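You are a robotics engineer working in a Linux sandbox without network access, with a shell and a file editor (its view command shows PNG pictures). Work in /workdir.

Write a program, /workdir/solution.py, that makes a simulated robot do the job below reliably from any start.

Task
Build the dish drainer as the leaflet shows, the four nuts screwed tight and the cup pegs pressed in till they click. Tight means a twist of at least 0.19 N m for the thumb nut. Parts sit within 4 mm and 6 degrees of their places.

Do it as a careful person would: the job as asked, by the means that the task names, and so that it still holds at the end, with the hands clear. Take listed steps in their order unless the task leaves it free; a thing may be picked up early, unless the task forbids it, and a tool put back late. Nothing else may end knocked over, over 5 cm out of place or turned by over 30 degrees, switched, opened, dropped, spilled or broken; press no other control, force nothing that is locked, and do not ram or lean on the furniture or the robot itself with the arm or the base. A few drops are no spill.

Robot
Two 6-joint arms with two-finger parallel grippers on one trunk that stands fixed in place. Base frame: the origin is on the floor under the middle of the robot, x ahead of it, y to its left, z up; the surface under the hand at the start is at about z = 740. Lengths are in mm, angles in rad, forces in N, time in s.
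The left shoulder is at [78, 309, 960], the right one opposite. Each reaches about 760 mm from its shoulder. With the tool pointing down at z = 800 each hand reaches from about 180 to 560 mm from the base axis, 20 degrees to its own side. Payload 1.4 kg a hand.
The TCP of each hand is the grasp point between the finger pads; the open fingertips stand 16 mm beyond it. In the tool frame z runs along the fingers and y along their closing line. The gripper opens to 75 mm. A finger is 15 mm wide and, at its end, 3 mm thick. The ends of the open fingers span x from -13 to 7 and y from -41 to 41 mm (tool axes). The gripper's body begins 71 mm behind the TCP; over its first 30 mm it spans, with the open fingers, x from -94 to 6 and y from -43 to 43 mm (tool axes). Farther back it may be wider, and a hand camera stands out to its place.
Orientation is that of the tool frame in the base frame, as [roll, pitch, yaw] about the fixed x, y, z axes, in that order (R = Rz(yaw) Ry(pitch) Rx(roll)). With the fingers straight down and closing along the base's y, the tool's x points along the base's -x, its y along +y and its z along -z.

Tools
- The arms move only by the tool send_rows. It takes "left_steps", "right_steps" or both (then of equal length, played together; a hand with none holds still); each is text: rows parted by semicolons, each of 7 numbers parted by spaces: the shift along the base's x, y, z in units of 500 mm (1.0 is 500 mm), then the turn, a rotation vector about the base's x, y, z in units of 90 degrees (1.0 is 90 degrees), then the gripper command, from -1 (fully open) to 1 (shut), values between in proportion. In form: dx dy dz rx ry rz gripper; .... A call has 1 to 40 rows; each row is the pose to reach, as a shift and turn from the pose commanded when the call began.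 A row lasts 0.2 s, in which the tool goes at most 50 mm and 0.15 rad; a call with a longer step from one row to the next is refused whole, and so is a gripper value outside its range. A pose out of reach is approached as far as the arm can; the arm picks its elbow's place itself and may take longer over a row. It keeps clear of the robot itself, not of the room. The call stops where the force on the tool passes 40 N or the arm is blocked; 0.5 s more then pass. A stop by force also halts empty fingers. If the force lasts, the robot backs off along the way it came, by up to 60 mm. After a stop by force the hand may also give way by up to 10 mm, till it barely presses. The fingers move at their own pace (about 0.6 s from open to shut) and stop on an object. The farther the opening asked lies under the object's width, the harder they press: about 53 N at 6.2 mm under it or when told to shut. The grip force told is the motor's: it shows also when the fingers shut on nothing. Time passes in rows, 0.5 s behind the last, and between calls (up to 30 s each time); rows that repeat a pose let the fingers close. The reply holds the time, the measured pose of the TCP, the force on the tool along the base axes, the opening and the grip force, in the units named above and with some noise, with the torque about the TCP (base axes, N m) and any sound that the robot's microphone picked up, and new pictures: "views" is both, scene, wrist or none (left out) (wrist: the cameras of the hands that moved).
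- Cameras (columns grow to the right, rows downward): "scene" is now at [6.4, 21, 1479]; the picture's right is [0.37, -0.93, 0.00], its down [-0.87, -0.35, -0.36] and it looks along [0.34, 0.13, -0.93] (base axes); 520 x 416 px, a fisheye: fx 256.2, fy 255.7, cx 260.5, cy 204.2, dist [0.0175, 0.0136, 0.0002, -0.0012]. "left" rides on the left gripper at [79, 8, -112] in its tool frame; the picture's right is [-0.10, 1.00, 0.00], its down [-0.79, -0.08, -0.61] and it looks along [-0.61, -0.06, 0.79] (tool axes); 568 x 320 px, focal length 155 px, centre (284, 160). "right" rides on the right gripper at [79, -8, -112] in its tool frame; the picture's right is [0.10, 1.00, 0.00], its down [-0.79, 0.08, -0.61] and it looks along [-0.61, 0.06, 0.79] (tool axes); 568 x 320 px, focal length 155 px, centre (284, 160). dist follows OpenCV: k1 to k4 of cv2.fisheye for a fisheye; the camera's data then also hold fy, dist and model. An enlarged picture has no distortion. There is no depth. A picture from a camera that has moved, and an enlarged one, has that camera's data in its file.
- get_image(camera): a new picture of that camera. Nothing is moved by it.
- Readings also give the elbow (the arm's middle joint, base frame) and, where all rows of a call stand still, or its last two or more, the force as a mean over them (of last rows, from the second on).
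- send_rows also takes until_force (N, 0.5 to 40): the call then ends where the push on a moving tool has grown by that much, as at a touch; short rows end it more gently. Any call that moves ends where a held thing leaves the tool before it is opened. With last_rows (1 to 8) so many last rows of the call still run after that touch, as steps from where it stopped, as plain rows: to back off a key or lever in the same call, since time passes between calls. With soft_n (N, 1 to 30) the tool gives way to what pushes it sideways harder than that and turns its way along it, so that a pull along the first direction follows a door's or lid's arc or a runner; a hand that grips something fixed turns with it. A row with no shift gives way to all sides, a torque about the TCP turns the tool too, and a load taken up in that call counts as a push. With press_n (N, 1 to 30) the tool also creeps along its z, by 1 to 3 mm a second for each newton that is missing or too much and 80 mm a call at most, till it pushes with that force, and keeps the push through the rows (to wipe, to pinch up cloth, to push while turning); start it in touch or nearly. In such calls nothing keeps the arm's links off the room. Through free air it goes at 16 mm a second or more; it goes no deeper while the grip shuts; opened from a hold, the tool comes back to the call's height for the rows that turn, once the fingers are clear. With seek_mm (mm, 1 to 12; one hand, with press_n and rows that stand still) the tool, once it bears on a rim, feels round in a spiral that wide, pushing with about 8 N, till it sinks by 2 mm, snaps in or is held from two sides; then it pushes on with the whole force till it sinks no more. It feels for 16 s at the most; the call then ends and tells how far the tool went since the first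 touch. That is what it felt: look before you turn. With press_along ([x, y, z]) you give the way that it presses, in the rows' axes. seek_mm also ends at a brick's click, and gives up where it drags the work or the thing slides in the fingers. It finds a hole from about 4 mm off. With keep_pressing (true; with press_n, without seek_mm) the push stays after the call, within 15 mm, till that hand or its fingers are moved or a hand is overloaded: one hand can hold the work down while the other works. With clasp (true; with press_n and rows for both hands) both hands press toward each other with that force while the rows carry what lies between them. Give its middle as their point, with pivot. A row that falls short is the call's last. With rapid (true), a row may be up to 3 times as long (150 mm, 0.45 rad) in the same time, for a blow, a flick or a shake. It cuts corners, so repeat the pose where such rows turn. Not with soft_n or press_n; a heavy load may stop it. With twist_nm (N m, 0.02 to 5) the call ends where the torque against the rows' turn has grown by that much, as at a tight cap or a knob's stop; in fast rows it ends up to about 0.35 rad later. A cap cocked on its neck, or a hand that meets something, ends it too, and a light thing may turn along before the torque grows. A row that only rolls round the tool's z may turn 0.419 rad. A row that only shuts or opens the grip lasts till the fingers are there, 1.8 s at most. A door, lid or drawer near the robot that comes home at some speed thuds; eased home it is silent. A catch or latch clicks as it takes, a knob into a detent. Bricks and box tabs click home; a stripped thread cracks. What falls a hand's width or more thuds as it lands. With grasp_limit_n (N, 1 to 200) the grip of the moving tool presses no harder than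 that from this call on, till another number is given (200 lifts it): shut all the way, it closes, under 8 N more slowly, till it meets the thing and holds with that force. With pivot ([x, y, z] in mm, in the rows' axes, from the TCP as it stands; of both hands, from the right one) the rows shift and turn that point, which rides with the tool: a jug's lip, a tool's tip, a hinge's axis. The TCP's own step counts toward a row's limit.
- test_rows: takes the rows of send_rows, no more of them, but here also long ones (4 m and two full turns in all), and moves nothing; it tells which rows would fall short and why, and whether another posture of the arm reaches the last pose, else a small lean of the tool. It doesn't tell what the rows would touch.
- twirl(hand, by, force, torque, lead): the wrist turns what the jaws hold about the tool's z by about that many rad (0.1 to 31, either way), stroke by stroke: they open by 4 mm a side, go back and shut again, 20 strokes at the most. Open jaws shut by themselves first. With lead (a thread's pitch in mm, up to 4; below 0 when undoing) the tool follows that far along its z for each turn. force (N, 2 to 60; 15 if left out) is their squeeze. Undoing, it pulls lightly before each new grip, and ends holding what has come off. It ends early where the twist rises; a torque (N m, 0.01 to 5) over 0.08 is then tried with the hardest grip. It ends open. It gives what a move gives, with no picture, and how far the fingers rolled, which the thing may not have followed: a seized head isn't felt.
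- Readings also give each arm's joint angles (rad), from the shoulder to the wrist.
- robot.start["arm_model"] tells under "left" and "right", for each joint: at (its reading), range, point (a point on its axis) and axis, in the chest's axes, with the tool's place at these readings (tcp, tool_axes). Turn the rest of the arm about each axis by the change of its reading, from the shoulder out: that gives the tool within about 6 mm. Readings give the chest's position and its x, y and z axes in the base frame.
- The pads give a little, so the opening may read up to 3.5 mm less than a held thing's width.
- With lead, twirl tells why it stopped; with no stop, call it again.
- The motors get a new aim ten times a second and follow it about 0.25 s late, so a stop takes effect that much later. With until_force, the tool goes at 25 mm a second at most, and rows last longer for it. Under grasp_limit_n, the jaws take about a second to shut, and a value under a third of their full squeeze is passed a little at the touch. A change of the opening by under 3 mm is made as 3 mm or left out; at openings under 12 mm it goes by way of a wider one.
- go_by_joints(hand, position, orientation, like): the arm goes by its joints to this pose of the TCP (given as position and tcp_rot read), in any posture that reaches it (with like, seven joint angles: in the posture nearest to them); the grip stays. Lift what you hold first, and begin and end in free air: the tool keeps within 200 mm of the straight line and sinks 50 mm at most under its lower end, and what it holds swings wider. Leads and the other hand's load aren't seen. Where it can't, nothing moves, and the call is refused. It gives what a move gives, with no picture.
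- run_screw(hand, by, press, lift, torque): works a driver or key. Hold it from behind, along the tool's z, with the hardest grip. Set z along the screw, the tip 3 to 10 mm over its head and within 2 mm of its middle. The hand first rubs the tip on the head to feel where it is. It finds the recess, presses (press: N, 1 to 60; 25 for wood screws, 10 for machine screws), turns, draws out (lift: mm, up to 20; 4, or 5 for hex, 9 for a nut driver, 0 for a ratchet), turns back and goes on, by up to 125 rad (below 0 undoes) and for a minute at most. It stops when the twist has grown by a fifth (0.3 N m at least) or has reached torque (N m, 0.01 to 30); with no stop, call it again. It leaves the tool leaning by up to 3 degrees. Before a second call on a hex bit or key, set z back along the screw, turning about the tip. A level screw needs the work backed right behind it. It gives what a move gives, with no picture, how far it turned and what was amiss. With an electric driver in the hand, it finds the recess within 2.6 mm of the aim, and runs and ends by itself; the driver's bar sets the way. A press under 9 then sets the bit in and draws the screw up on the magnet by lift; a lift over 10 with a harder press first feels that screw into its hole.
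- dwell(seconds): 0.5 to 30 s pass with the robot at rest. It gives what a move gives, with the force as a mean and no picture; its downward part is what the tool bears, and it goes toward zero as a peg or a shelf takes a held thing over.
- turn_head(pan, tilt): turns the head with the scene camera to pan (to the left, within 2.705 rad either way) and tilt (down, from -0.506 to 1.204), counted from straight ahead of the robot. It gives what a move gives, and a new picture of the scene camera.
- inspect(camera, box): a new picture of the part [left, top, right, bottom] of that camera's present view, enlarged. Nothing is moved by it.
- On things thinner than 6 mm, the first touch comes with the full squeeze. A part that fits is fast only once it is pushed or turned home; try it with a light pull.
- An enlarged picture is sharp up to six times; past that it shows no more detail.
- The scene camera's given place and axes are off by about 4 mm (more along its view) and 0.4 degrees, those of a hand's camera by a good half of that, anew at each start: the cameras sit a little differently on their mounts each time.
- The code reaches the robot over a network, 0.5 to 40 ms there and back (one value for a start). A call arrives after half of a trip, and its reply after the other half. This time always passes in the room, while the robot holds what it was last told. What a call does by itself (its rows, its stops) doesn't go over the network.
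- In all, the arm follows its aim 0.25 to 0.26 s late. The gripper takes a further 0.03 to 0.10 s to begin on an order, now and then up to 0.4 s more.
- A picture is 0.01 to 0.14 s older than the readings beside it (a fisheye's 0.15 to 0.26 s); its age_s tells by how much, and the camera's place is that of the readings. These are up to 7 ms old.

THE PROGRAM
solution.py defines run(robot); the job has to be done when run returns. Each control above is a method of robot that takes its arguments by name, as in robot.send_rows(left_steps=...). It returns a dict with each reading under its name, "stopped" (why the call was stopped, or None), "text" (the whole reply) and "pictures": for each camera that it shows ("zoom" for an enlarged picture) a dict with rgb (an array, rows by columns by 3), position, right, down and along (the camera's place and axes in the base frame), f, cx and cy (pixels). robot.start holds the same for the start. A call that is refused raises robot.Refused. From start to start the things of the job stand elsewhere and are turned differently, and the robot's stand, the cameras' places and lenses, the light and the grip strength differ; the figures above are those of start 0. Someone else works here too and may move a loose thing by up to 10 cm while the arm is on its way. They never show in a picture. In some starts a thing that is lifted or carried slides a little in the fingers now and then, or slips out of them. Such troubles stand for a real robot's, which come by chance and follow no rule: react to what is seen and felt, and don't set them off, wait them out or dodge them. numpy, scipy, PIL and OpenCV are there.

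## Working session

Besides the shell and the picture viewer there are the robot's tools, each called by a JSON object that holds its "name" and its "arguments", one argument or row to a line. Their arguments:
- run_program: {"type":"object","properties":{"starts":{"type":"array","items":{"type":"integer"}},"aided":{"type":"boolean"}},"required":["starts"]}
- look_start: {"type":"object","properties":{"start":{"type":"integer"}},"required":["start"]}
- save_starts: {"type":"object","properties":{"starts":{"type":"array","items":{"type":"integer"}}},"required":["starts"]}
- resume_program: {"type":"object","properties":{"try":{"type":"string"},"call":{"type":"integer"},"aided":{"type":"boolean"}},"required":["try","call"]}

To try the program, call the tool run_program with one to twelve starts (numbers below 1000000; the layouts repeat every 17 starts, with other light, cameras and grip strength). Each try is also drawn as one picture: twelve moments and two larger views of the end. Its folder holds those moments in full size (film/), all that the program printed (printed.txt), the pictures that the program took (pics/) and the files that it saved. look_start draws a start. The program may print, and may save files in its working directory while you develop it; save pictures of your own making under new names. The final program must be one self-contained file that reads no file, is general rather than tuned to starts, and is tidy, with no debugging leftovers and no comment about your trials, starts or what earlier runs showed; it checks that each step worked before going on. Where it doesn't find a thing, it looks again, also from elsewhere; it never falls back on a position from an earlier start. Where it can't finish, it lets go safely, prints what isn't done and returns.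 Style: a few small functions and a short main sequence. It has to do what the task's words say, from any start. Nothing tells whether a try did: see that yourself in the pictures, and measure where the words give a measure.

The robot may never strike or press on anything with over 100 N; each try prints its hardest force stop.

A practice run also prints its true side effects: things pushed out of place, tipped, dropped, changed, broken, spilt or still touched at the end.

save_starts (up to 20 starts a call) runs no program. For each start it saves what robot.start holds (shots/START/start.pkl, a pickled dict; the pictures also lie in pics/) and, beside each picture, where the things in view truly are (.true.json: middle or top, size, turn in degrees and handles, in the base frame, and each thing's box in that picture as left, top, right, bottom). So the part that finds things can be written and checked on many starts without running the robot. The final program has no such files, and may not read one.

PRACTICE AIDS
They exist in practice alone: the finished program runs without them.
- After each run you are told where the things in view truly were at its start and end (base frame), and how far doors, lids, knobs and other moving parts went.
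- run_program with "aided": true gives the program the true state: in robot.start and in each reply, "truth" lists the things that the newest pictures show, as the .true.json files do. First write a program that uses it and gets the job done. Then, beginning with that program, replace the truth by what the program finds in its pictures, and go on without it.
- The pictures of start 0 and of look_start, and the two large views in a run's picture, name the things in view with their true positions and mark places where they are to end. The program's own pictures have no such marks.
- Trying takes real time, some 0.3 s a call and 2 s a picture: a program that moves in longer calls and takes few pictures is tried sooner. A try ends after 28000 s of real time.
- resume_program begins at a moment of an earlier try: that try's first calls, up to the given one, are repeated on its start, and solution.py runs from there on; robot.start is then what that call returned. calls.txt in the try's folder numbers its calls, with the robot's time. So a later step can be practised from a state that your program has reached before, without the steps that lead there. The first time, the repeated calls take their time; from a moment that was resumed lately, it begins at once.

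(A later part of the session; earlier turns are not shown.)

```bash
cd /workdir; cat src/g_world.py; cat dev3.py
```

```text
# ---------------------------------------------------------------- what the robot knows of the table

CERTAIN = {"nut": 0.62, "rail": 0.47, "pot": 0.35, "divider": 0.35}


class World:
    def __init__(self, robot):
        self.robot, self.hands = robot, [Hand(robot, name) for name in SIDE]
        kinds = ["base", "hoop holder", "peg holder", "rail", "rail", "divider", "pot"] + ["nut"] * 4
        self.kit = [Body(kind, on_table(0, 0)) for kind in kinds]
        self.base, hoops, pegs = self.kit[:3]
        self.kit += [Body("tall hoop" if i > 2 else "low hoop", frame(seat), hoops) for i, seat in enumerate(HOLDER_SEATS)]
        self.kit += [Body("peg", frame((55 * i, 0, 5)), pegs) for i in (-1, 0, 1)]
        self.head, self.trunk = Body("head", np.eye(4)), Body("trunk", np.eye(4))
        self.lost, self.untight = set(self.kit[:len(kinds)]), []
        self.clutter, self.table = np.full(MAP_SIZE, TABLE_Z, np.float32), np.zeros(MAP_SIZE, bool)
        self.holders, self.slid, self.stuck = [hoops, pegs], {body: np.zeros(3) for body in self.kit}, set()
        self.unseen, self.doubts, self.step, self.whim = collections.Counter(), [], None, 0

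    def standing(self, without=()):
        gone = [*without, *self.lost, *[hand.tool for hand in self.hands]]
        return [body for body in self.kit if not any(body.rides_on(other) for other in gone)] + [self.trunk]

    def missing(self):
        """The lost things that should be standing on the table."""
        return [b for b in self.kit if b in self.lost and b.kind not in SLENDER and not (b.kind in TUMBLING and b.fallen)]

    def scene(self):
        return self.standing() + [body for hand in self.hands for body in hand.bodies + [hand.held] if body]

    def family(self, body):
        return [other for other in self.kit if other.rides_on(body)]


def travel(world, hand, goal, opening=None):
    """Takes a hand to a pose, with the other one out of the way."""
    for other in world.hands:
        if other is not hand:
            park(world, other)
    move(world, hand, goal, opening)


def move(world, hand, goal, opening=None):
    stops = plan_route(Room(world), hand, goal, max(hand.opening, opening or 0))
    if norm(hand.true_pose(stops[0])[:3, 3] - hand.pose[:3, 3]) > 5:
        hand.go(hand.true_pose(stops[0]), 25)
    if opening is not None:
        hand.grip = 1 - 2 * opening / FULL_OPENING
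    hand.swing(stops[1:])
    hand.go(goal, 20)


def park(world, hand):
    s = SIDE[hand.name]
    aside = tool_pose(shoulder(hand.name) + (50, s * 240, 60), 1.35 * s, 0.35)
    if norm(hand.pose[:3, 3] - aside[:3, 3]) > 30:
        move(world, hand, aside)


def search(world, top, bodies, anywhere=True):
    """Looks for some things in a view from above. Those that it does not show are lost."""
    for body in bodies:
        world.lost.add(body)
        before = body.local
        quality = find(top, body, world.family(body), world.scene(), anywhere)
        debug("find" if anywhere else "check", body.kind, round(quality, 2), body.place)  # DEV
        if quality > CERTAIN.get(body.kind, 0.2):
            world.lost.remove(body)
        if body in world.lost or (not anywhere and norm(gap(before, body.local) * MM) < 14):
            body.local = before


def map_table(world, top):
    """Notes where the table is sure to be, and what else stands around."""
    busy = unexplained(top, world.scene())
    if not any(way.any() for way in world.slid.values()):
        points = extent(world.standing()[:-1])
        box = hull_mask(corners(*zip(points.min(0), points.max(0))))
        world.table |= hull_mask(points) | (box & (distance_to(busy) > 10) & paint_masks(top)[PAINT["table"]])
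    world.clutter = clutter_heights(top, busy & (MAP[..., 0] > MAP[world.table][:, 0].min()))


def head_view(world):
    """The table from above, through the head's camera. At first the robot's own plate shows how far that camera is off."""
    world.robot.turn_head(pan=0.0, tilt=1.0)
    boxes = [[left, top, left + 110, top + 110] for top in (100, 200) for left in (55, 155, 255, 355)]
    pictures = [world.robot.inspect(camera="scene", box=box)["pictures"]["zoom"] for box in boxes]
    views = [View(picture, Body("camera", camera_pose(picture), world.head)) for picture in pictures]
    if world.base in world.lost:
        top, plate = top_view(views), Body("plate", np.eye(4))
        best_nudge(top, [plate], plate, lattice((16, 17), (16, 17), 0, 0, 0, 0), [plate], spacing=2)
        fit([top], [plate], [loose(plate, 7, 7, 8, 0, 0, 0.007)], [plate], (6, 4, 3, 2), 1)
        world.head.local = inv(plate.local) @ world.head.local
        debug("head", gap(np.eye(4), world.head.local) * K)  # DEV
    return top_view(views)


def survey(world):
    """Finds all that stands on the table. Returns the view of it."""
    for hand in world.hands:
        park(world, hand)
    top = head_view(world)
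    in_view = distance_to(covered(top, [world.trunk])) > 12
    search(world, top, [b for b in world.standing()[:-1] if b.parent is None and not b.fallen and in_view[cells_of(b.place)]], False)
    search(world, top, world.missing())
    snap([top], world.standing()[:-1], world, "survey")  # DEV
    if world.base in world.lost:
        raise Trouble("the base is not to be seen")
    map_table(world, top)
    return top


def search_by_hand(world):
    """Looks for the lost things with the hands' cameras, first where the robot hides the table from its head."""
    for x, y in itertools.product((210, 400, 600), (-100, 100, -330, 330)):
        hand = world.hands[y < 0]
        if world.missing() and not hand.held:
            for pose in viewpoints(world, hand, np.array([x, y, TABLE_Z]), 1, (150, 200)):
                travel(world, hand, pose)
                top = top_view([hand.view()])
                search(world, top, world.missing())
                snap([top], world.standing()[:-1], world, "hand")  # DEV


def search_fallen(world, top, part, places):
    """Looks for a part that may lie any way round, or in one of some places on the base: roughly from the head, then from close by.
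    One that stands on the table is left to the next survey."""
    tops, views, known, before = [top], [], world.standing(), part.local
    part.local = tumbled_poses(tops, part, known, 1)[0]
    points = apply(part.pose, skin(part.kind))
    hand = world.hands[int(points[:, 1].mean() < 0)]
    for pose in viewpoints(world, hand, points.mean(0), 3, (170, 230), 0.55, 0.3):
        travel(world, hand, pose, None if hand.held else FULL_OPENING)
        view = hand.view()
        view.camera = Body("camera", view.camera.pose)
        tops.append(top_view([view], world.table & ~covered(top_view([view]), known)))
        views.append(enlarge(world.robot, hand.name, view, points[:, None] + lathe(0, 0, [(40, 0)], 4)) or view)
    share = find_tumbled(tops, views, part, known) if views else 0
    debug("fallen", part.kind, "%.2f" % share, apply(part.pose, (0, 0, NAMES[part.kind][1])), "tilt %.0f" % np.degrees(np.arccos(part.pose[2, 2])), [(t["centre"], t["tilt"]) for t in TAPE[-1].get("truth") or [] if t["name"] == NAMES[part.kind][0]])  # DEV
    world.lost.remove(part); snap(views or tops, [part], world, "fallen"); world.lost.add(part)  # DEV
    if share < 0.55:
        part.local = before
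        raise Trouble(f"the {part.kind} that fell is not to be seen")
    come_to_rest(part, [(place, world.base) for place in places] + [(seat, world.holders[0]) for seat in HOLDER_SEATS])
    if part.fallen or part.parent:
        world.lost.remove(part)


def come_to_rest(part, seats):
    """Takes a fallen part to be flat on the table, or in one of some seats, if it lies that near to it."""
    if part.kind == "rail" and part.pose[2, 2] < 0:
        part.local = part.local @ frame(RAIL_HEIGHT * UP, rx(np.pi))
    points = apply(part.pose, skin(part.kind))
    for local, parent in [(settled(part.kind, part.pose), None)] + [(frame(place), parent) for place, parent in seats]:
        poses = Body(part.kind, local, parent).pose @ turns_of(part.kind)
        if norm(carried(poses, skin(part.kind)) - points).mean(1).min() < 6.5:
            part.local, part.parent = local, parent


def calibrate_camera(world, hand):
    """Finds how the camera sits on the gripper, by the fingertips."""
    hand.set_opening(60)
    view, slack = hand.view(), [loose(hand.camera, 2, 2, 2, 0.003, 0.003, 0.003)]
    fit([view], hand.fingers, slack, world.scene(), (4, 3, 2), 2)
    tips = [apply(finger.pose, (0, 0, z)) for finger in hand.fingers for z in (16, -20)]
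    share, _ = fit([enlarge(world.robot, hand.name, view, tips)], hand.fingers, slack, world.scene(), (5, 3, 2))
    debug("camera", gap(slack[0][1], hand.camera.local) * K, list(share.values()))  # DEV


def viewpoints(world, hand, target, count, heights, above=0.3, within=0.5):
    """Poses, as unlike each other as may be, from which the hand's camera shows a point about so far above its axis."""
    rng, room = np.random.default_rng(world.whim), Room(world)
    draws = rng.uniform((-280, -250, heights[0], -np.pi, -0.25), (60, 250, heights[1], np.pi, 0.45), (1500, 5))
    poses = np.array([tool_pose(target + draw[:3], *draw[3:]) for draw in draws])
    seen = (np.linalg.inv(poses @ hand.camera.local) @ np.r_[target, 1])[:, :3]
    postures = hand.joints_to(poses)
    off_axis = np.arccos(unit(seen) @ unit(np.array([0, -above, 1])))
    cost = strain(postures) + off_axis + norm(seen) / 500
    good = np.argsort(cost)[:250]
    good = good[np.isfinite(cost[good]) & (off_axis[good] < within) & (room.clearance(poses[good], hand_skin(60), True) > 30)]
    chosen = list(good[:1])
    while 0 < len(chosen) < count:
        unlike = norm((postures[good, None] - postures[chosen]) * (2, 1, 1, 1.5, 1.5, 1)).min(1)
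        chosen.append(good[(unlike - cost[good]).argmax()])
    return sorted(poses[chosen], key=lambda T: hand.joints_to(T)[5])


def calibrate_arm(world, hand):
    """Finds the errors of an arm's joints from views of the base."""
    base, hand.sightings = world.base, []
    for pose in viewpoints(world, hand, base.place, 7, (160, 220)):
        travel(world, hand, pose)
        view, slack, scene = hand.view(), [loose(hand.wrist, 2 * UNKNOWN_ARM)], world.scene()
        before = hand.pose  # DEV
        best_nudge(view, [base], hand.wrist, lattice(0, 0, 0, (0.12, 17), (0.12, 17), (0.09, 5)), scene, blur=2, spacing=6)
        fit([view], [base], slack, scene, (6, 4, 3))
        halves = [apply(base.pose, corners(x, (-110, 110), (0, 40))) for x in ((-150, 0), (0, 150))]
        views = [v for v in (enlarge(world.robot, hand.name, view, half) for half in halves) if v]
        share, information = fit(views or [view], [base], slack, scene, (4, 3, 2))
        debug(hand.name, "share %.2f" % share[base], hand.pose[:3, 3] - before[:3, 3], rotvec(hand.pose @ inv(before)) * 1e3)  # DEV
        if share[base] > 0.6:
            hand.learn(information * 0.1)
    debug("zero", hand.zero * 1e3, hand.shift)  # DEV
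    if len(hand.sightings) < 4:
        raise Trouble(f"the {hand.name} hand does not see the base where it should be")


import pickle, sys, glob, traceback, time
np.set_printoptions(precision=1,suppress=True,linewidth=220)
K=np.array([1,1,1,1e3,1e3,1e3]); SHOTS=[]; LINES=[]; CALLS=[0]
TRUTH={}; SEEN=[]
def heard_text(r):
    return [l for l in r['text'].split('\n') if any(w in l.lower() for w in ('sound','click','thud','crack','heard'))]
class Count:
    def __init__(s,robot): s.r=robot; s.start=robot.start; s.Refused=robot.Refused
    def __getattr__(s,n):
        f=getattr(s.r,n)
        def g(**k):
            CALLS[0]+=1; r=f(**k); TAPE.append(r); del TAPE[:-4]
            for l in r['text'].split('\n'):
                if 'out of reach' in l: debug('SHORT',l[l.index(':'):],CALLS[0])
            for t in r.get('truth') or []: TRUTH[t['name'],tuple(np.round(np.array(t['centre'][:2])/25))]=(CALLS[0],t)
            SEEN.extend(r.get("truth") or [] if r.get("pictures") else [])
            if r.get('stopped') and 'twist_nm' not in k: debug('STOPPED',r['stopped'])
            if n=='send_rows' and heard_text(r): debug('HEARD',heard_text(r))
            return r
        return g
_dbg=open('debug.txt','w')
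def debug(*a,**k): print(*a,**k,file=_dbg,flush=True)
def snap(views,bodies,world,tag=''):
    sc=world.scene(); ims=[]
    for v in views:
        im=v.rgb.copy()
        for b in bodies:
            for p in Edges(b,v,sc,4).pixels().round().astype(int):
                if v.holds(p,0): im[p[1],p[0]]=(255,0,255)
        ims.append(im)
    im=np.hstack(ims); cv2.putText(im,f'{len(SHOTS)} {tag}',(4,14),0,.5,(255,255,0),1)
    cv2.imwrite(f's{len(SHOTS):03d}.jpg',im[...,::-1],[1,95]); debug(f'   [s{len(SHOTS)} c{CALLS[0]}]'); SHOTS.append(tag)
for _c in (Body,Solid,Hand,World): setattr(sys.modules['__main__'],_c.__name__,_c); _c.__module__='__main__'
def checkpoint(world,name):
    r=world.robot; name=name.replace(' ','_')
    for o in world.hands+[world]: o.robot=None
    pickle.dump((world,CALLS[0]),open(name+'.pkl','wb')); debug('CHECKPOINT',name,CALLS[0])
    for o in world.hands+[world]: o.robot=r
def restore(robot,run,name):
    world,CALLS[0]=pickle.load(open(glob.glob(f'/workdir/runs/{run}*/{name}.pkl')[0],'rb'))
    for o in world.hands+[world]: o.robot=robot
    for b in world.kit+[world.trunk]+[b for h in world.hands for b in h.bodies]: b.solids=SHAPES.get(b.kind,[])
    world.__dict__.setdefault('head',Body('head',np.eye(4))); world.__dict__.setdefault('doubts',[])
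    return world
_run=run
def run(robot):
    t=time.time()
    try: (globals().get('resumed') or _run)(Count(robot))
    except Exception: debug(traceback.format_exc()); print(traceback.format_exc()[-400:])
    print('real time',round(time.time()-t))
JLOG=[]; _send=Hand.send
def _logged(self,aims,**o):
    try: return _send(self,aims,**o)
    finally: JLOG.append((CALLS[0],self.name,sys._getframe(1).f_code.co_name,[f.name for f in traceback.extract_stack()][-8:],joints_for(self.name,self.aim),self.joints,self.force,np.array(self.reply[self.name+'_torque']),self.opening,self.held and self.held.kind))
Hand.send=_logged
import atexit
_run2=run
def run(robot):
    _run2(robot); pickle.dump(JLOG,open('jlog.pkl','wb'))
def verdict(robot):
    T={}
    def add(r):
        for t in r.get('truth') or []:
            if not any(n==t['name'] and norm(np.array(c)-t['centre'])<4 for n,c in T): T[t['name'],tuple(t['centre'])]=t
    add(robot.turn_head(pan=0.0,tilt=1.0))
    B=[t for t in T.values() if t['name']=='drainer base']
    if not B: return
    B=on_table(*B[0]['centre'][:2],np.radians(B[0]['yaw']))
    for l in range(100,400,45):
        for t in (170,215,260): add(robot.inspect(camera='scene',box=[l,t,l+50,t+50]))
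    names={'drainer rail':('rail',10),'thumb nut':('nut',7-THREAD),'tall hoop':('tall hoop',61),'low hoop':('low hoop',43.5),'cup peg':('peg',50),'cutlery pot':('pot',40),'pot divider':('divider',50)}
    out=[]; ok=0
    for (n,c),t in T.items():
        if n in names and names[n][0] in STEPS:
            k,h=names[n]; p=apply(inv(B),c); d=min((p-g-h*UP for g in np.array(STEPS[k])),key=norm)
            yaw=0 if k in ROUND else np.degrees(wrap(np.radians(t['yaw'])-yaw_of(B),np.pi))
            good=norm(d)<4 and t['tilt']<6 and abs(yaw)<6; ok+=good
            out.append(f"{k[:4]} {norm(d):.1f}/{t['tilt']}"+(f"/y{yaw:.0f}" if abs(yaw)>2 else '')+('' if good else f' BAD{c}'))
    debug('VERDICT',ok,'of 17:',', '.join(o for o in out if 'BAD' not in o or ok>12 or len(STEPS)<7 and o[:4] in ('rail','tall','pot ')))
_run3=run
def run(robot):
    _run3(robot)
    if 'truth' in robot.start: verdict(robot)
NAMES={'rail':('drainer rail',10),'nut':('thumb nut',7),'tall hoop':('tall hoop',61),'low hoop':('low hoop',43.5),'peg':('cup peg',50),'pot':('cutlery pot',40),'divider':('pot divider',50),'base':('drainer base',0),'hoop holder':('hoop holder',17),'peg holder':('peg holder',10)}
_look=look
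def look(world,hand,view,traced,slack,spots):
    SEEN[:]=TAPE[-1].get('truth') or []; share=_look(world,hand,view,traced,slack,spots); part=traced[0]
    n,h=NAMES[part.kind]; c=apply(part.pose,(0,0,h)); P=[t for t in SEEN if t['name']==n]; B=[t for t in SEEN if t['name']=='drainer base']
    if P:
        t=min(P,key=lambda t:norm(c-t['centre'])); rel=''
        if B and world.base in traced and part is not world.base:
            e=apply(inv(world.base.pose),c)-apply(inv(on_table(*B[0]['centre'][:2],np.radians(B[0]['yaw']))),t['centre']); rel=f' rel {e}'
        debug('  TRUE',part.kind,'held' if hand.held else 'stand',c-t['centre'],'tilt',t['tilt'],rel)
    return share
TAPE=[]; _rec=open('looks.pkl','wb')
Body.__getstate__=lambda s:{k:v for k,v in s.__dict__.items() if k!='solids'}
Body.__setstate__=lambda s,d:s.__dict__.update(d,solids=SHAPES.get(d['kind'],[]))
def recorded(fn):
    def g(world,*args):
        keep=world.robot,world.clutter,world.table; world.clutter=world.table=None
        for o in world.hands+[world]: o.robot=None
        blob=pickle.dumps((world,args)); _,world.clutter,world.table=keep
        for o in world.hands+[world]: o.robot=keep[0]
        TAPE.clear()
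        try: return fn(world,*args)
        finally: pickle.dump((fn.__name__,CALLS[0],len(SHOTS)-1,blob,[{**r,'pictures':{n:{**p,'rgb':int(p['rgb'].sum(dtype=np.int64))} for n,p in r['pictures'].items()}} for r in TAPE]),_rec); _rec.flush()
    return g
sight=recorded(sight); look_at=recorded(look_at)
def revive(robot,run,name,kind):
    """the world of an older run, just after a part has slipped"""
    w=restore(robot,run,name)
    for k,v in dict(unseen=collections.Counter(),step=kind,whim=0,stuck=set(),untight=[],holders=w.kit[1:3],lost=set()).items(): w.__dict__.setdefault(k,v)
    if not isinstance(w.__dict__.get('slid'),dict) or len(w.slid)<len(w.kit): w.slid={b:np.zeros(3) for b in w.kit}
    w.untight=[]; w.step=kind
    for h in w.hands:
        for k,v in dict(errand=None,origin=None,seat=None,snapped=False,play=np.eye(4),pinch=Body('pinch',frame(PAD),h.tool)).items(): h.__dict__.setdefault(k,v)
        h.note(robot.start); h.aim=h.read; h.grip=1-2*max(h.opening,0)/75
    h=min(w.hands,key=lambda h:h.opening); part=min([b for b in w.lost if b.kind==kind] or spare(w,kind),key=lambda b:norm(b.place-h.pose[:3,3]))
    part.put(frame(h.pose[:3,3]-GRIPS[kind].heights[0]*UP,rx(.1))); lose(w,part)
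    for k in list(STEPS)[list(STEPS).index(kind)+1:]: del STEPS[k]
    return w
```

```bash
cd /workdir; cat src/a_geom.py src/b_shapes.py
```

```text
import collections
import contextlib
import functools
import heapq
import itertools
import re

import cv2
import numpy as np
from scipy import ndimage
from scipy.spatial import ConvexHull
from scipy.spatial.transform import Rotation

TABLE_Z = 740.0
UP = np.array([0.0, 0.0, 1.0])
MM = np.array([1, 1, 1, 100, 100, 100])  # weighs a shift and a turn alike
SIDE = {"left": 1, "right": -1}


class Trouble(Exception):
    """A step did not work out."""


# ---------------------------------------------------------------- poses

def frame(position=(0, 0, 0), rotation=None):
    T = np.eye(4)
    T[:3, 3] = position
    if rotation is not None:
        T[:3, :3] = rotation
    return T


def rot(vector):
    return Rotation.from_rotvec(vector).as_matrix()


def rotvec(matrix):
    return Rotation.from_matrix(matrix[:3, :3]).as_rotvec()


def rx(a):
    c, s = np.cos(a), np.sin(a)
    return np.array([[1, 0, 0], [0, c, -s], [0, s, c]])


def ry(a):
    c, s = np.cos(a), np.sin(a)
    return np.array([[c, 0, s], [0, 1, 0], [-s, 0, c]])


def rz(a):
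    c, s = np.cos(a), np.sin(a)
    return np.array([[c, -s, 0], [s, c, 0], [0, 0, 1]])


def inv(T):
    return frame(-T[:3, :3].T @ T[:3, 3], T[:3, :3].T)


def apply(T, points):
    return np.asarray(points, float) @ T[:3, :3].T + T[:3, 3]


def carried(poses, points):
    return points @ np.swapaxes(poses[..., :3, :3], -1, -2) + poses[..., None, :3, 3]


def shifted(T, shift):
    return frame(shift) @ T


def raised(T, height):
    return shifted(T, (0, 0, height))


def turned(T, vector, about):
    R = rot(vector)
    return frame(about + R @ (T[:3, 3] - about), R @ T[:3, :3])


def nudged(T, step):
    """T moved by six numbers along and about its own axes."""
    return T @ frame(step[:3], rot(step[3:]))


def gap(A, B):
    """The six numbers that nudge A to B."""
    D = inv(A) @ B
    return np.r_[D[:3, 3], rotvec(D)]


def on_table(x, y, yaw=0.0):
    return frame((x, y, TABLE_Z), rz(yaw))


def yaw_of(T):
    return np.arctan2(T[1, 0], T[0, 0])


def norm(v):
    return np.linalg.norm(v, axis=-1)


def unit(v):
    return v / np.maximum(norm(v), 1e-9)[..., None]


def wrap(a, period=2 * np.pi):
    return (a + period / 2) % period - period / 2


# ---------------------------------------------------------------- arm kinematics

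UPPER_ARM, FOREARM, FOREARM_BEND = 264.0, np.hypot(245, 60), np.arctan2(60, 245)
WRIST_DROP, WRIST_TO_TCP = 74.0, np.array([44.0, 0.0, 166.3])
JOINT_RANGE = np.array([[-2.58, 3.01], [-1.53, 2.05], [0.035, 3.05], [-1.535, 1.535], [0.035, 3.1], [-2.059, 2.059]])
DOWN = np.diag([-1.0, 1.0, -1.0])


def shoulder(hand):
    return np.array([60.0, 300.0 * SIDE[hand], 960.0])


def chain(hand, q):
    """A point on each joint's axis, the axes, and the tool's pose."""
    s, quarter = SIDE[hand], np.pi / 2
    R1 = rz(-s * q[0])
    R2 = R1 @ ry(q[1])
    R3 = R2 @ ry(q[2] - quarter)
    R4 = R3 @ ry(q[3] - quarter)
    R5 = R4 @ rx(s * (q[4] - quarter))
    R6 = R5 @ rz(s * q[5]) @ DOWN
    points = np.cumsum([shoulder(hand), R1[:, 0] * 20, R2[:, 2] * UPPER_ARM, R3 @ (245, 0, 60),
                        -R4[:, 2] * WRIST_DROP, np.zeros(3)], axis=0)
    axes = np.array([-s * UP, R1[:, 1], R1[:, 1], R1[:, 1], s * R4[:, 0], s * R5[:, 2]])
    return points, axes, frame(points[5] + R6 @ WRIST_TO_TCP, R6)


def joints_for(hand, T):
    """The joint angles, elbow up, that give one or many poses of the tool; not numbers where it is too far."""
    s = SIDE[hand]
    x, y, z = np.moveaxis(T[..., :3, 3] - T[..., :3, :3] @ WRIST_TO_TCP - shoulder(hand), -1, 0)
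    heading, M = np.arctan2(y, x), T[..., :3, :3] @ DOWN
    cos, sin = np.cos(heading)[..., None], np.sin(heading)[..., None]
    ahead, aside = cos * M[..., 0, :] + sin * M[..., 1, :], cos * M[..., 1, :] - sin * M[..., 0, :]
    pitch, roll = np.arctan2(ahead[..., 2], M[..., 2, 2]), -np.arcsin(np.clip(aside[..., 2], -1, 1))
    r, z = np.hypot(x, y) - 20 + WRIST_DROP * np.sin(pitch), z + WRIST_DROP * np.cos(pitch)
    c = (r * r + z * z - UPPER_ARM ** 2 - FOREARM ** 2) / (2 * UPPER_ARM * FOREARM)
    bend = np.arccos(np.where(abs(c) < 1, c, np.nan))
    lift = np.arctan2(r, z) - np.arctan2(FOREARM * np.sin(bend), UPPER_ARM + FOREARM * c)
    elbow = bend + FOREARM_BEND
    return np.stack([-s * heading, lift, elbow, pitch - lift - elbow + np.pi, s * roll + np.pi / 2,
                     s * np.arctan2(aside[..., 0], aside[..., 1])], -1)


def strain(q, margin=0.08):
    """A cost for coming near a joint's limit or a straight elbow; infinite beyond them."""
    room, bend = np.minimum(q - JOINT_RANGE[:, 0], JOINT_RANGE[:, 1] - q), q[..., 2] - FOREARM_BEND
    cost = 10 * (np.maximum(0.3 - room, 0) ** 2).sum(-1) + 5 * np.maximum(0.85 - bend, 0) ** 2
    cost += 30 * np.maximum(0.55 - bend, 0) ** 2
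    return np.where((room.min(-1) > margin) & (bend > 0.22 + margin), cost, np.inf)


# ---------------------------------------------------------------- shapes of the kit (mm, foot at z = 0)

COLOURS = {"table": (165, 152, 128), "tray": (60, 68, 77), "wood": (160, 118, 66), "hole": (38, 26, 14),
           "pit": (22, 25, 28), "teal": (30, 135, 122), "white": (180, 176, 172), "steel": (150, 145, 142),
           "black": (30, 30, 30), "robot": (55, 53, 52), "shade": (112, 108, 100), "chalk": (152, 149, 146)}
PAINT = {name: i for i, name in enumerate(COLOURS)}


class Solid:
    """A convex piece of a part. Its outline is matched in pictures if it is traced."""

    def __init__(self, points, paint, traced=True, bulk=True):
        self.paint, self.traced, self.bulk = PAINT[paint], traced, bulk
        hull = ConvexHull(np.asarray(points, float))
        self.planes, face = np.unique(hull.equations.round(4) + 0.0, axis=0, return_inverse=True)
        face = face.ravel()
        edges = [(*np.delete(hull.simplices[i], k), face[i], face[j]) for i, others in enumerate(hull.neighbors)
                 for k, j in enumerate(others) if i < j and face[i] != face[j]]
        edges = np.array(edges)
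        self.ends, self.faces = hull.points[edges[:, :2]], edges[:, 2:]
        self.corners = hull.points[hull.vertices]
        self.centre = (self.corners.min(0) + self.corners.max(0)) / 2
        self.radius = norm(self.corners - self.centre).max()


def corners(x, y, z):
    return np.array(list(itertools.product(x, y, z)), float)


def lathe(x, y, profile, sides=24):
    """Points of a round body about an upright axis, from (radius, height) pairs."""
    a = np.arange(sides) * 2 * np.pi / sides
    grow = 2 / (1 + np.cos(np.pi / sides))
    return np.vstack([np.c_[x + grow * r * np.cos(a), y + grow * r * np.sin(a), np.full(sides, z)] for r, z in profile])


def spot(x, y, z, radius, paint="hole", traced=True):
    """The mouth of a hole."""
    return Solid(lathe(x, y, [(radius, z - 0.02), (radius, z + 0.02)], 16 if radius < 10 else 36), paint, traced, bulk=False)


def rod(a, b, radius, sides=12):
    a, b = np.array(a, float), np.array(b, float)
    axis = unit(b - a)
    u = unit(np.cross(axis, (1, 0, 0) if abs(axis[0]) < 0.9 else (0, 1, 0)))
    ring = lathe(0, 0, [(radius, 0)], sides) @ np.array([u, np.cross(axis, u), axis])
    return np.vstack([a + ring, b + ring])


def rounded_box(x, y, z, r):
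    steps = [(0, 1, 1), (0.3, 0.3, 1)]
    cuts = {p for step in steps for p in itertools.permutations(step)}
    return np.vstack([corners(*[(lo + r * c, hi - r * c) for (lo, hi), c in zip((x, y, z), cut)]) for cut in cuts])


FLOOR, RIM_TOP, STUD_TOP, SOCKET_TOP, RING_TOP = 8.8, 16.0, 40.3, 24.0, 18.0
RAIL_Y, STUD_X = (78.0, -2.0), 125.0
SOCKETS = [(-110.0, -66.0), (-45.0, -66.0), (20.0, -66.0)]
RING = (100.0, -66.0)
HOOP_X = [-85.0, -51.0, -17.0, 17.0, 51.0, 85.0]
RAIL_HEIGHT, THREAD, HOOP_SPAN = 20.0, 6.2, 80.0
HOLDER_TOP, PEG_HOLDER_TOP = 34.0, 20.0
HOLDER_SEATS = [(42 * (i - 2.5), 0, 5) for i in range(6)]
PLATE_X, PLATE_Z, PLATE_MARGIN = 166.3, (785.0, 840.0), 12.7


def base_shape():
    solids = [Solid(corners((-150, 150), (-110, 110), (0, FLOOR)), "tray", False)]
    for s in (-1, 1):
        solids.append(Solid(corners((-150, 150), (s * 106, s * 110), (0, RIM_TOP)), "tray"))
        solids.append(Solid(corners((s * 146, s * 150), (-110, 110), (0, RIM_TOP)), "tray"))
        for y in RAIL_Y:
            solids.append(Solid(lathe(s * STUD_X, y, [(3, FLOOR), (3, 28)], 12), "tray", False))
            solids.append(Solid(lathe(s * STUD_X, y, [(3, 28), (3, STUD_TOP - 1), (2, STUD_TOP)], 16), "steel"))
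    for x, y in SOCKETS:
        solids += [Solid(lathe(x, y, [(11, FLOOR), (11, SOCKET_TOP - 1)]), "tray", False), spot(x, y, SOCKET_TOP - 1, 6.3, "pit")]
    return solids + [Solid(lathe(*RING, [(33, FLOOR), (33, RING_TOP)]), "tray", False)]


def rail_shape():
    holes = [spot(x, 0, z, 3.4) for x in [-STUD_X, STUD_X] + HOOP_X for z in (0, RAIL_HEIGHT)]
    return [Solid(corners((-140, 140), (-12, 12), (0, RAIL_HEIGHT)), "wood")] + holes


def nut_shape():
    return [Solid(lathe(0, 0, [(12.2, 0), (12.7, 0.6), (12.7, 13.4), (12.2, 14)]), "black")]


def hoop_shape(height, paint):
    solids, wire = [Solid(rounded_box((-6, 6), (-27.6, 27.6), (height - 13, height), 2), paint)], height - 6.5
    for s in (-1, 1):
        y = s * HOOP_SPAN / 2
        bend = [(0, y, wire - 10), (0, y - s * 3, wire - 3), (0, y - s * 10, wire), (0, y - s * 13, wire)]
        solids.append(Solid(rod((0, y, 0), bend[0], 2.5), "steel"))
        solids += [Solid(rod(a, b, 2.5, 6), "steel", False) for a, b in zip(bend, bend[1:])]
    return solids


def peg_shape():
    return [Solid(lathe(0, 0, [(6, 0), (6, 14)]), "wood"), Solid(lathe(0, 0, [(8, 14), (8, 85)]), "wood"),
            Solid(lathe(0, 0, [(8.3, 85), (8.3, 95.5), (4.6, 99.3)]), "teal")]


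def pot_shape():
    return [Solid(lathe(0, 0, [(28, 0), (28, 80)], 36), "white"), spot(0, 0, 80, 25.5, "shade")]


def divider_shape():
    return [Solid(lathe(0, 0, [(23.4, 0), (23.4, 3.7)], 32), "teal"),
            Solid(corners((-20.6, 20.6), (-1.3, 1.3), (3, 73.5)), "teal"),
            Solid(rounded_box((-10.6, 10.6), (-5.7, 5.7), (73.5, 99), 2), "teal")]


def hoop_holder_shape():
    holes = [spot(x, s * HOOP_SPAN / 2, HOLDER_TOP, 3.4, traced=False) for x, _, _ in HOLDER_SEATS for s in (-1, 1)]
    return [Solid(corners((-125, 125), (-55, 55), (0, HOLDER_TOP)), "wood")] + holes


def peg_holder_shape():
    return [Solid(corners((-80, 80), (-30, 30), (0, PEG_HOLDER_TOP)), "wood")]


def finger_shape(s):
    """One finger, in the tool frame, with its pad at y = 0."""
    sections = [((-3.6, 3.2), 1.5, 16), ((-7, 6), 2.5, 14.8), ((-27, 5.3), 7.6, -11), ((-48.5, 6.3), 24.5, -53),
                ((-40, 5), 12, -22), ((-94, 6), 20, -42), ((-94, 6), 24, -58)]
    cuts = [corners(x, (0, s * thick), (z,)) for x, thick, z in sections]
    return [Solid(np.vstack(cuts[:3]), "robot"), Solid(np.vstack(cuts[2:4]), "robot"), Solid(np.vstack(cuts[4:]), "robot", False)]


def palm_shape():
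    """The gripper's body, the wrist behind it and the camera on its rod."""
    return [Solid(corners((-94, 6), (-48, 48), (-85, -55)), "robot", False),
            Solid(lathe(-44, 0, [(32, -200), (32, -85)], 12), "robot", False),
            Solid(corners((-44, 80), (-12, 12), (-128, -118)), "robot", False),
            Solid(corners((0, 26), (-22, 22), (-13, 13)) @ ry(0.91).T + (80, 0, -113), "robot", False)]


def plate_shape():
    """The plate that carries the arms."""
    return [Solid(corners((-200, PLATE_X), (-446, 446), PLATE_Z), "robot", bulk=False)]


def trunk_shape():
    feet = [Solid(lathe(*shoulder(hand)[:2], [(72, PLATE_Z[1]), (72, 990)], 12), "robot", False) for hand in SIDE]
    return feet + plate_shape()


SHAPES = {"base": base_shape(), "rail": rail_shape(), "nut": nut_shape(), "tall hoop": hoop_shape(121, "teal"),
          "low hoop": hoop_shape(86, "chalk"), "peg": peg_shape(), "pot": pot_shape(), "divider": divider_shape(),
          "hoop holder": hoop_holder_shape(), "peg holder": peg_holder_shape(),
          "plate": plate_shape(), "trunk": trunk_shape(),
          "finger+": finger_shape(1), "finger-": finger_shape(-1), "palm": palm_shape()}
ROUND = ("nut", "peg", "pot")
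SLENDER = ("tall hoop", "low hoop", "peg")
TUMBLING = ("rail", "tall hoop", "low hoop", "pot")


@functools.lru_cache(None)
def skin(kind):
    """Points all over a shape's surface."""
    points = []
    for solid in SHAPES[kind]:
        low, high = solid.corners.min(0), solid.corners.max(0)
        grid = corners(*[np.linspace(a + 0.1, b - 0.1, int((b - a) / 9) + 2) for a, b in zip(low, high)])
        depth = (grid @ solid.planes[:, :3].T + solid.planes[:, 3]).max(1)
        points += [grid[(depth < 0) & (depth > -5)]] + [np.linspace(a, b, int(norm(b - a) / 8) + 2) for a, b in solid.ends]
    points = np.vstack(points)
    return points[np.unique(np.round(points / 4), axis=0, return_index=True)[1]]
```

```bash
cd /workdir; cat src/d_hand.py; sed -n '/^def tumbled_poses/,$p' src/e_survey.py
```

```text
# ---------------------------------------------------------------- one arm with its gripper and camera

FULL_OPENING, THINNEST = 75.0, 8.0
TOOL_TO_WRIST = frame(-WRIST_TO_TCP)
PAD, EYE = np.array([-1.5, 0, 9]), np.array([79, 0, -112])
PLAY = np.array([1.0, 1.0, 1.0, 0.009, 0.009, 0.009])
JOINT_STIFFNESS = np.array([400e3, 400e3, 400e3, 10e3, 10e3, 10e3])
UNKNOWN_ARM = np.array([7.0, 7.0, 7.0, 0.06, 0.06, 0.05])


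def tool_pose(point, heading=0.0, tilt=0.0):
    """Fingers down at a point, the camera looking toward the heading, the tips leaning that way by the tilt."""
    return frame(point, rz(heading) @ ry(-tilt) @ DOWN)


def eased(count):
    u = np.arange(1, count + 1) / count
    return 0.3 * u + 0.7 * (u - np.sin(2 * np.pi * u) / (2 * np.pi))


class Hand:
    """Poses given to its methods are true ones; the joints' zero errors and play lie between them and the readings."""

    def __init__(self, robot, name):
        self.robot, self.name = robot, name
        self.zero, self.shift, self.play = np.zeros(6), np.zeros(3), np.eye(4)
        self.sightings, self.errand, self.origin, self.seat = [], None, None, None
        self.wrist = Body("wrist", np.eye(4))
        self.tool = Body("palm", inv(TOOL_TO_WRIST), self.wrist)
        self.fingers = [Body(kind, np.eye(4), self.tool) for kind in ("finger+", "finger-")]
        self.pinch = Body("pinch", frame(PAD), self.tool)
        self.bodies, self.held, self.grip, self.snapped = [self.tool] + self.fingers, None, -1.0, False
        self.note(robot.start)
        self.aim = self.read
        self.camera = Body("camera", inv(self.read) @ camera_pose(robot.start["pictures"][name]), self.tool)

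    def note(self, reply):
        """Takes in the readings of a reply."""
        self.reply, key = reply, self.name + "_"
        self.snapped |= bool(re.search("heard:.*(snap|click)", reply["text"]))
        self.read = frame(reply[key + "position"], Rotation.from_euler("xyz", reply[key + "tcp_rot"]).as_matrix())
        self.opening, self.force = reply[key + "opening"], np.array(reply[key + "contact_force"])
        self.joints = self.joints_near(self.read, np.delete(reply[key + "joint angles"], 2))
        self.wrist.local = self.true_pose(self.joints) @ self.play @ TOOL_TO_WRIST
        for finger, s in zip(self.fingers, (1, -1)):
            finger.local = frame((0, s * max(self.opening, 0) / 2, 0))
        return reply

    def joints_near(self, T, otherwise, within=0.05):
        q = joints_for(self.name, T)
        return q if abs(q - otherwise).max() < within else otherwise

    def true_pose(self, joints):
        return shifted(chain(self.name, joints + self.zero)[2], self.shift)

    def joints_to(self, T):
        return joints_for(self.name, shifted(T, -self.shift)) - self.zero

    def reading_at(self, T):
        """What the arm would read with the tool truly at T."""
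        q = self.joints_to(T @ inv(self.play))
        if np.isnan(q).any():
            raise Trouble(f"the {self.name} hand cannot reach {T[:3, 3].round()}")
        return chain(self.name, q)[2]

    @property
    def pose(self):
        return self.tool.pose

    def send(self, aims, **options):
        for i in range(0, len(aims), 40):
            rows = [np.r_[(T[:3, 3] - self.aim[:3, 3]) / 500, rotvec(T @ inv(self.aim)) / (np.pi / 2), self.grip]
                    for T in aims[i:i + 40]]
            text = ";".join(" ".join(f"{v:.6f}" for v in row) for row in rows)
            try:
                reply = self.note(self.robot.send_rows(**{self.name + "_steps": text}, **options))
            except self.robot.Refused as refusal:
                raise Trouble(f"a move was refused: {refusal}")
            last, short = aims[i:i + 40][-1], f"{self.name} hand out of reach" in reply["text"]
            self.aim = self.read if reply["stopped"] or short else last
            if self.held and self.opening < THINNEST:
                raise Trouble(f"the {self.held.kind} is not in the {self.name} hand")
            if short and norm(gap(self.read, last) * MM) > 14:
                raise Trouble(f"the {self.name} arm falls short of {last[:3, 3].round()}")
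            if reply["stopped"] and "twist_nm" not in options:
                raise Trouble(f"the {self.name} arm was stopped: {reply['stopped']}")
            if reply["stopped"]:
                break
        return reply

    def glide(self, at, pace, hold=1, **options):
        """Follows the aims at(u), u from 0 to 1, at no more than pace mm a row."""
        marks = [at(u) for u in np.linspace(0, 1, 9)]
        steps = np.array([gap(A, B) for A, B in zip(marks, marks[1:])])
        count = int(8 * 1.7 * max(norm(steps[:, :3]).max() / pace, norm(steps[:, 3:]).max() / min(0.12, pace / 200))) + 1
        return self.send([at(u) for u in eased(count)] + [marks[-1]] * hold, **options)

    def swing(self, route, pace=40):
        """Goes through a list of joint postures."""
        self.play = np.eye(4)
        for goal in route:
            start = self.joints_near(self.aim, self.joints)
            self.glide(lambda u: chain(self.name, start + u * (goal - start))[2], pace, hold=0)

    def slide(self, aim, pace=20, **options):
        """Moves the aim in a straight line."""
        start, step = self.aim, gap(self.aim, aim)
        return self.glide(lambda u: nudged(start, u * step), pace, **options)

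    def go(self, T, pace=20, **options):
        return self.slide(self.reading_at(T), pace, **options)

    def settle(self, T, within=0.6):
        """Goes to T and takes out what the joints' friction leaves, unless something is in the way."""
        goal, idle = self.reading_at(T), self.force
        self.slide(goal if norm(goal[:3, 3] - self.read[:3, 3]) > 3 else self.aim @ inv(self.read) @ goal, 10)
        for _ in range(4):
            miss = (goal - self.read)[:3, 3]
            if norm(miss * (1, 1, 0.5)) < within or norm(self.force - idle) > 16:
                break
            self.send([shifted(self.aim, 0.8 * miss.clip(-5, 5))])

    def relax(self, lift=0.0):
        """Stops pressing on whatever the hand touches."""
        self.slide(raised(self.read, lift))

    def push(self, force, shift):
        """Bends the soft joints so that the pads push with that much more force, and shifts the aim."""
        points, axes, T = chain(self.name, self.joints)
        bend = np.cross(axes, apply(T, PAD) - points) @ force / JOINT_STIFFNESS
        return self.slide(shifted(chain(self.name, self.joints_near(self.aim, self.joints, 0.4) + bend)[2], shift), 6, hold=2)

    def set_opening(self, width, **options):
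        self.grip = float(np.clip(1 - 2 * width / FULL_OPENING, -1, 1))
        return self.send([self.aim] * 2, **options)

    def view(self):
        reply = self.send([self.aim], views="wrist")
        return View(reply["pictures"][self.name], self.camera)

    def keep_play(self):
        """Keeps what a picture has shown about the tool's pose for the next small moves."""
        self.play = inv(self.true_pose(self.joints)) @ self.pose

    def learn(self, information):
        """Refits the joints' zero errors with one more sighting: the tool's pose now, known to that information."""
        noise = np.linalg.inv(information + 1e-6 * np.eye(6)) + np.diag(PLAY ** 2)
        self.sightings.append((self.joints, self.wrist.pose, np.linalg.inv(noise)))
        prior = np.diag(1 / np.array([0.02, 0.02, 0.02, 0.06, 0.04, 0.04, 2.5, 2.5, 1.5]) ** 2)
        for _ in range(3):
            H, g = prior.copy(), -prior @ np.r_[self.zero, self.shift]
            for q, seen, weight in self.sightings:
                points, axes, T = chain(self.name, q + self.zero)
                W = shifted(T, self.shift) @ TOOL_TO_WRIST
                R = W[:3, :3]
                J = np.block([[R.T @ np.cross(axes, points[5] - points).T, R.T], [R.T @ axes.T, np.zeros((3, 3))]])
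                miss = gap(W, seen)
                weight = weight / (1 + miss @ weight @ miss / 30)
                H, g = H + J.T @ weight @ J, g + J.T @ weight @ miss
            step = np.linalg.solve(H, g)
            self.zero, self.shift = self.zero + step[:6], self.shift + step[6:]
        self.play = np.eye(4)
        self.note(self.reply)


def enlarge(robot, name, view, points, margin=6.0):
    """An enlarged view around some points; None if they lie outside the view."""
    pixels, depth = view.project(np.reshape(points, (-1, 3)))
    pixels = pixels[(depth > 20) & view.holds(pixels, 0)]
    if not len(pixels):
        return None
    low, high = pixels.min(0) - margin, pixels.max(0) + margin
    half = view.size / 2 * np.clip(((high - low) / view.size).max(), 1 / 6, 1)
    middle = np.clip((low + high) / 2, half, view.size - half)
    box = [int(v) for v in np.r_[middle - half, middle + half]]
    return View(robot.inspect(camera=name, box=box)["pictures"]["zoom"], view.camera)


def tumbled_poses(tops, part, known, count):
    """The best rated poses of a part that may lie any way round, not far from where it was."""
    rng, main, rate = np.random.default_rng(0), part.solids[0], pose_rating(tops, part, known)
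    weights = blur(evidence(tops[0], main.paint, known), 4).ravel() ** 3 * np.exp(-norm(MAP - part.place).ravel() / 80) + 1e-15
    spots = MAP.reshape(-1, 3)[rng.choice(weights.size, 40000, p=weights / weights.sum())]
    poses, levers = np.tile(np.eye(4), (len(spots), 1, 1)), [norm(np.cross(axis, skin(part.kind) - main.centre)).max() for axis in np.eye(3)]
    poses[:, :3, :3] = Rotation.from_quat(rng.normal(size=(len(spots), 4))).as_matrix()
    poses[:, :3, 3] = tops[0].at_height(tops[0].project(spots)[0], TABLE_Z + 130 * rng.random((len(spots), 1)) ** 2)
    for keep, mm in zip((600, 500, 400, 300, 250, 200, 150, 120, 100, 80, 60, 50), np.geomspace(8, 1.5, 12)):
        poses = poses[np.argsort(-rate(poses, mm))[:keep]]
        steps = rng.normal(size=(keep * 40, 6)) * mm * rng.random((keep * 40, 1)) * np.r_[3, 3, 3, 5 / np.array(levers)]
        steps[::40], trials = 0, np.repeat(poses, 40, 0)
        trials[:, :3, 3] += steps[:, :3]
        trials[:, :3, :3] = trials[:, :3, :3] @ rot(steps[:, 3:])
        poses = trials[40 * np.arange(keep) + rate(trials, mm).reshape(keep, 40).argmax(1)]
    poses, chosen = poses[np.argsort(-rate(poses, 1.5))] @ frame(-main.centre), []
    for pose in poses:
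        if all(norm(apply(pose, skin(part.kind)).mean(0) - apply(other, skin(part.kind)).mean(0)) > 4 for other in chosen):
            chosen.append(pose)
    return chosen[:count]


def settled(kind, pose):
    """The pose in which a part rests on the table, on the side that is lowest now."""
    up, middle = pose[2, :3], apply(pose, skin(kind).mean(0))
    sides = [UP, unit(up * (1, 1, 0))] if kind in ROUND else np.eye(3)
    side = max(sides, key=lambda side: abs(side @ up))
    side = pose[:3, :3] @ side * np.sign(side @ up)
    pose = turned(pose, unit(np.cross(side, UP)) * np.arccos(min(side[2], 1)), middle)
    return raised(pose, TABLE_Z - apply(pose, skin(kind))[:, 2].min())


def find_tumbled(tops, views, part, known):
    """Fits a part, in whatever pose, to some views. Returns the share of its outline that they show."""
    trials, centre = [], part.solids[0].centre
    alike = [turned(np.eye(4), (angle, 0, 0), centre) for angle in {"pot": (0, np.pi), "rail": (0, np.pi / 2)}.get(part.kind, [0])]
    guesses = tumbled_poses(tops, part, known, 5)
    for guess, turn in itertools.product(guesses + [settled(part.kind, pose) for pose in guesses], alike):
        part.local, cameras = guess @ turn, [loose(view.camera, 1.5, 1.5, 1.5, 0.005, 0.005, 0.005) for view in views]
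        share = fit(views, [part], [loose(part, 6, 6, 6, 0.15, 0.15, 0.15)] + cameras, known + [part], (6, 4, 3, 2))[0][part]
        length = sum(len(Edges(part, view, known + [part]).points) for view in views)
        trials.append(((share - 0.4) * length, share, part.local))
        for camera, before, _ in cameras:
            camera.local = before
    _, share, part.local = max(trials, key=lambda trial: trial[0])
    return share
```

```bash
cd /workdir; cat src/c_vision.py | sed -n 1,60p; grep -n "DEV" src/*.py | wc -l; grep -n -E "debug\(|snap\(|checkpoint\(|\bK\b|TAPE|CALLS|NAMES" src/*.py | grep -v "# DEV"; cat dryall.out
```

```text
# ---------------------------------------------------------------- matching the shapes to pictures

class Body:
    """Something with a pose: on its own, or riding on a parent."""

    def __init__(self, kind, local, parent=None):
        self.kind, self.solids = kind, SHAPES.get(kind, [])
        self.local, self.parent = local, parent

    @property
    def pose(self):
        return self.local if self.parent is None else self.parent.pose @ self.local

    @property
    def place(self):
        return self.pose[:3, 3]

    @property
    def fallen(self):
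        return self.parent is None and (self.local[2, 2] < 0.9999 or self.local[2, 3] > TABLE_Z + 1)

    def put(self, pose, parent=None):
        self.local, self.parent = (pose if parent is None else inv(parent.pose) @ pose), parent

    def rides_on(self, other):
        return self is other or (self.parent is not None and self.parent.rides_on(other))


def camera_pose(picture):
    axes = np.column_stack([picture["right"], picture["down"], picture["along"]])
    return frame(picture["position"], Rotation.from_matrix(axes).as_matrix())


TINT = np.array([[1 / 3, 1 / 3, 1 / 3], [1.5, 0, -1.5], [-1, 2, -1]])


def tint(rgb):
    """Log brightness and two hue measures, weighted so that shadows count for little."""
    return np.log(np.asarray(rgb, np.float32) + 12) @ TINT.T.astype(np.float32)


PAINT_TINT = tint(list(COLOURS.values()))


class View:
    """A pinhole picture and the body that stands for its camera."""

    def __init__(self, picture, camera):
        self.camera, self.rgb = camera, picture["rgb"]
        self.f, self.centre = picture["f"], np.array([picture["cx"], picture["cy"]]) - 0.5
        self.size = np.array(self.rgb.shape[1::-1])
        self.smooth = cv2.GaussianBlur(self.rgb.astype(np.float32), (0, 0), 0.7)

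    def project(self, points):
        p = apply(inv(self.camera.pose), points)
        return self.centre + self.f * p[..., :2] / np.maximum(p[..., 2:], 1e-3), p[..., 2]

    def rays(self, pixels):
        xy = (np.asarray(pixels, float) - self.centre) / self.f
        return unit(np.concatenate([xy, np.ones_like(xy[..., :1])], -1)) @ self.camera.pose[:3, :3].T
36
```

```bash
cd /workdir; sleep 330; cat dryall.out
```

```text
0 18s 195s ~nut0.4 ~nut0.8 |S(-140,-20)1.6 FAIL Unknown format code 'f' for object of type 'str' @attempt><lambda>>build>do_step>add_next><genexpr>>add_part>debug
1 17s 207s ~nut0.6 ~nut0.5 |S(-160,0)0.9 FAIL Unknown format code 'f' for object of type 'str' @attempt><lambda>>build>do_step>add_next><genexpr>>add_part>debug
2 16s 172s ~nut0.3 ~nut0.5 |S(-160,-50)0.1 FAIL Unknown format code 'f' for object of type 'str' @attempt><lambda>>build>do_step>add_next><genexpr>>add_part>debug
3 12s 128s ~nut0.6 |S(-110,20)0.2 FAIL Unknown format code 'f' for object of type 'str' @attempt><lambda>>build>do_step>add_next><genexpr>>add_part>debug
4 20s 216s ~nut0.4 ~nut0.7 ~nut0.8 |S(-190,-10)0.0 FAIL Unknown format code 'f' for object of type 'str' @attempt><lambda>>build>do_step>add_next><genexpr>>add_part>debug
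5 13s 155s ~nut1.0 |S(-150,-40)0.0 FAIL Unknown format code 'f' for object of type 'str' @attempt><lambda>>build>do_step>add_next><genexpr>>add_part>debug
6 19s 205s ~nut0.5 ~nut0.9 ~nut0.9 |S(-150,-10)0.0 FAIL Unknown format code 'f' for object of type 'str' @attempt><lambda>>build>do_step>add_next><genexpr>>add_part>debug
7 19s 198s ~nut0.6 ~nut0.5 |S(-80,-10)0.0 FAIL Unknown format code 'f' for object of type 'str' @attempt><lambda>>build>do_step>add_next><genexpr>>add_part>debug
8 17s 207s ~pot0.6 ~nut0.9 |S(-140,-20)0.7 FAIL Unknown format code 'f' for object of type 'str' @attempt><lambda>>build>do_step>add_next><genexpr>>add_part>debug
9 10s 113s |S(-30,-20)inf FAIL Unknown format code 'f' for object of type 'str' @attempt><lambda>>build>do_step>add_next><genexpr>>add_part>debug
10 16s 194s ~nut0.6 ~nut0.8 |S(-140,-10)0.0 FAIL Unknown format code 'f' for object of type 'str' @attempt><lambda>>build>do_step>add_next><genexpr>>add_part>debug
11 17s 182s ~nut0.3 ~nut0.3 |S(-130,10)0.0 FAIL Unknown format code 'f' for object of type 'str' @attempt><lambda>>build>do_step>add_next><genexpr>>add_part>debug
12 19s 228s ~nut0.3 ~nut1.0 ~nut0.7 |S(-140,10)0.4 FAIL Unknown format code 'f' for object of type 'str' @attempt><lambda>>build>do_step>add_next><genexpr>>add_part>debug
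13 10s 132s |S(-110,10)1.0 FAIL Unknown format code 'f' for object of type 'str' @attempt><lambda>>build>do_step>add_next><genexpr>>add_part>debug
14 18s 200s ~nut2.0 ~nut2.6 ~nut3.5 |S(-140,20)0.1 FAIL Unknown format code 'f' for object of type 'str' @attempt><lambda>>build>do_step>add_next><genexpr>>add_part>debug
15 18s 195s ~nut0.5 ~nut0.5 |S(-110,30)0.1 FAIL Unknown format code 'f' for object of type 'str' @attempt><lambda>>build>do_step>add_next><genexpr>>add_part>debug
16 16s 196s ~div0.5 ~nut0.4 |S(-110,20)0.7 FAIL Unknown format code 'f' for object of type 'str' @attempt><lambda>>build>do_step>add_next><genexpr>>add_part>debug
```

```bash
cd /workdir; grep -n "def debug" -A8 dry.py
```

```text
5:def debug(*a,**k):
6-    if V and a and not str(a[0]).startswith(' '): print(*a)
7-    if a and a[0]=='SETBACK': OUT.append('#' if str(a[1])=='#' else f'<<{a[1]} {a[2][3:]}>>')
8-    if a and a[0]=='plan': OUT.append(f'{(a[3] or "X")[0]}{a[2]:.1f}')
9-    if a and a[0]=='relay': OUT.append(f'R{a[1]:.1f}')
10-    if a and a[0]=='shift': OUT.append(('|' if a[2]=='base' else a[2][:4])+(f'S({a[1][0]:.0f},{a[1][1]:.0f}){a[3]:.1f}' if a[1].any() else ''))
11-    if a and a[0]=='rest': OUT.append(f'~{a[1][:3]}{a[4]:.1f}')
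12-    if a and a[0]=='strokes': OUT.append(f'({a[2][0]:.0f},{a[2][1]-a[2][2]:.0f})')
13-def snap(*a): pass
```

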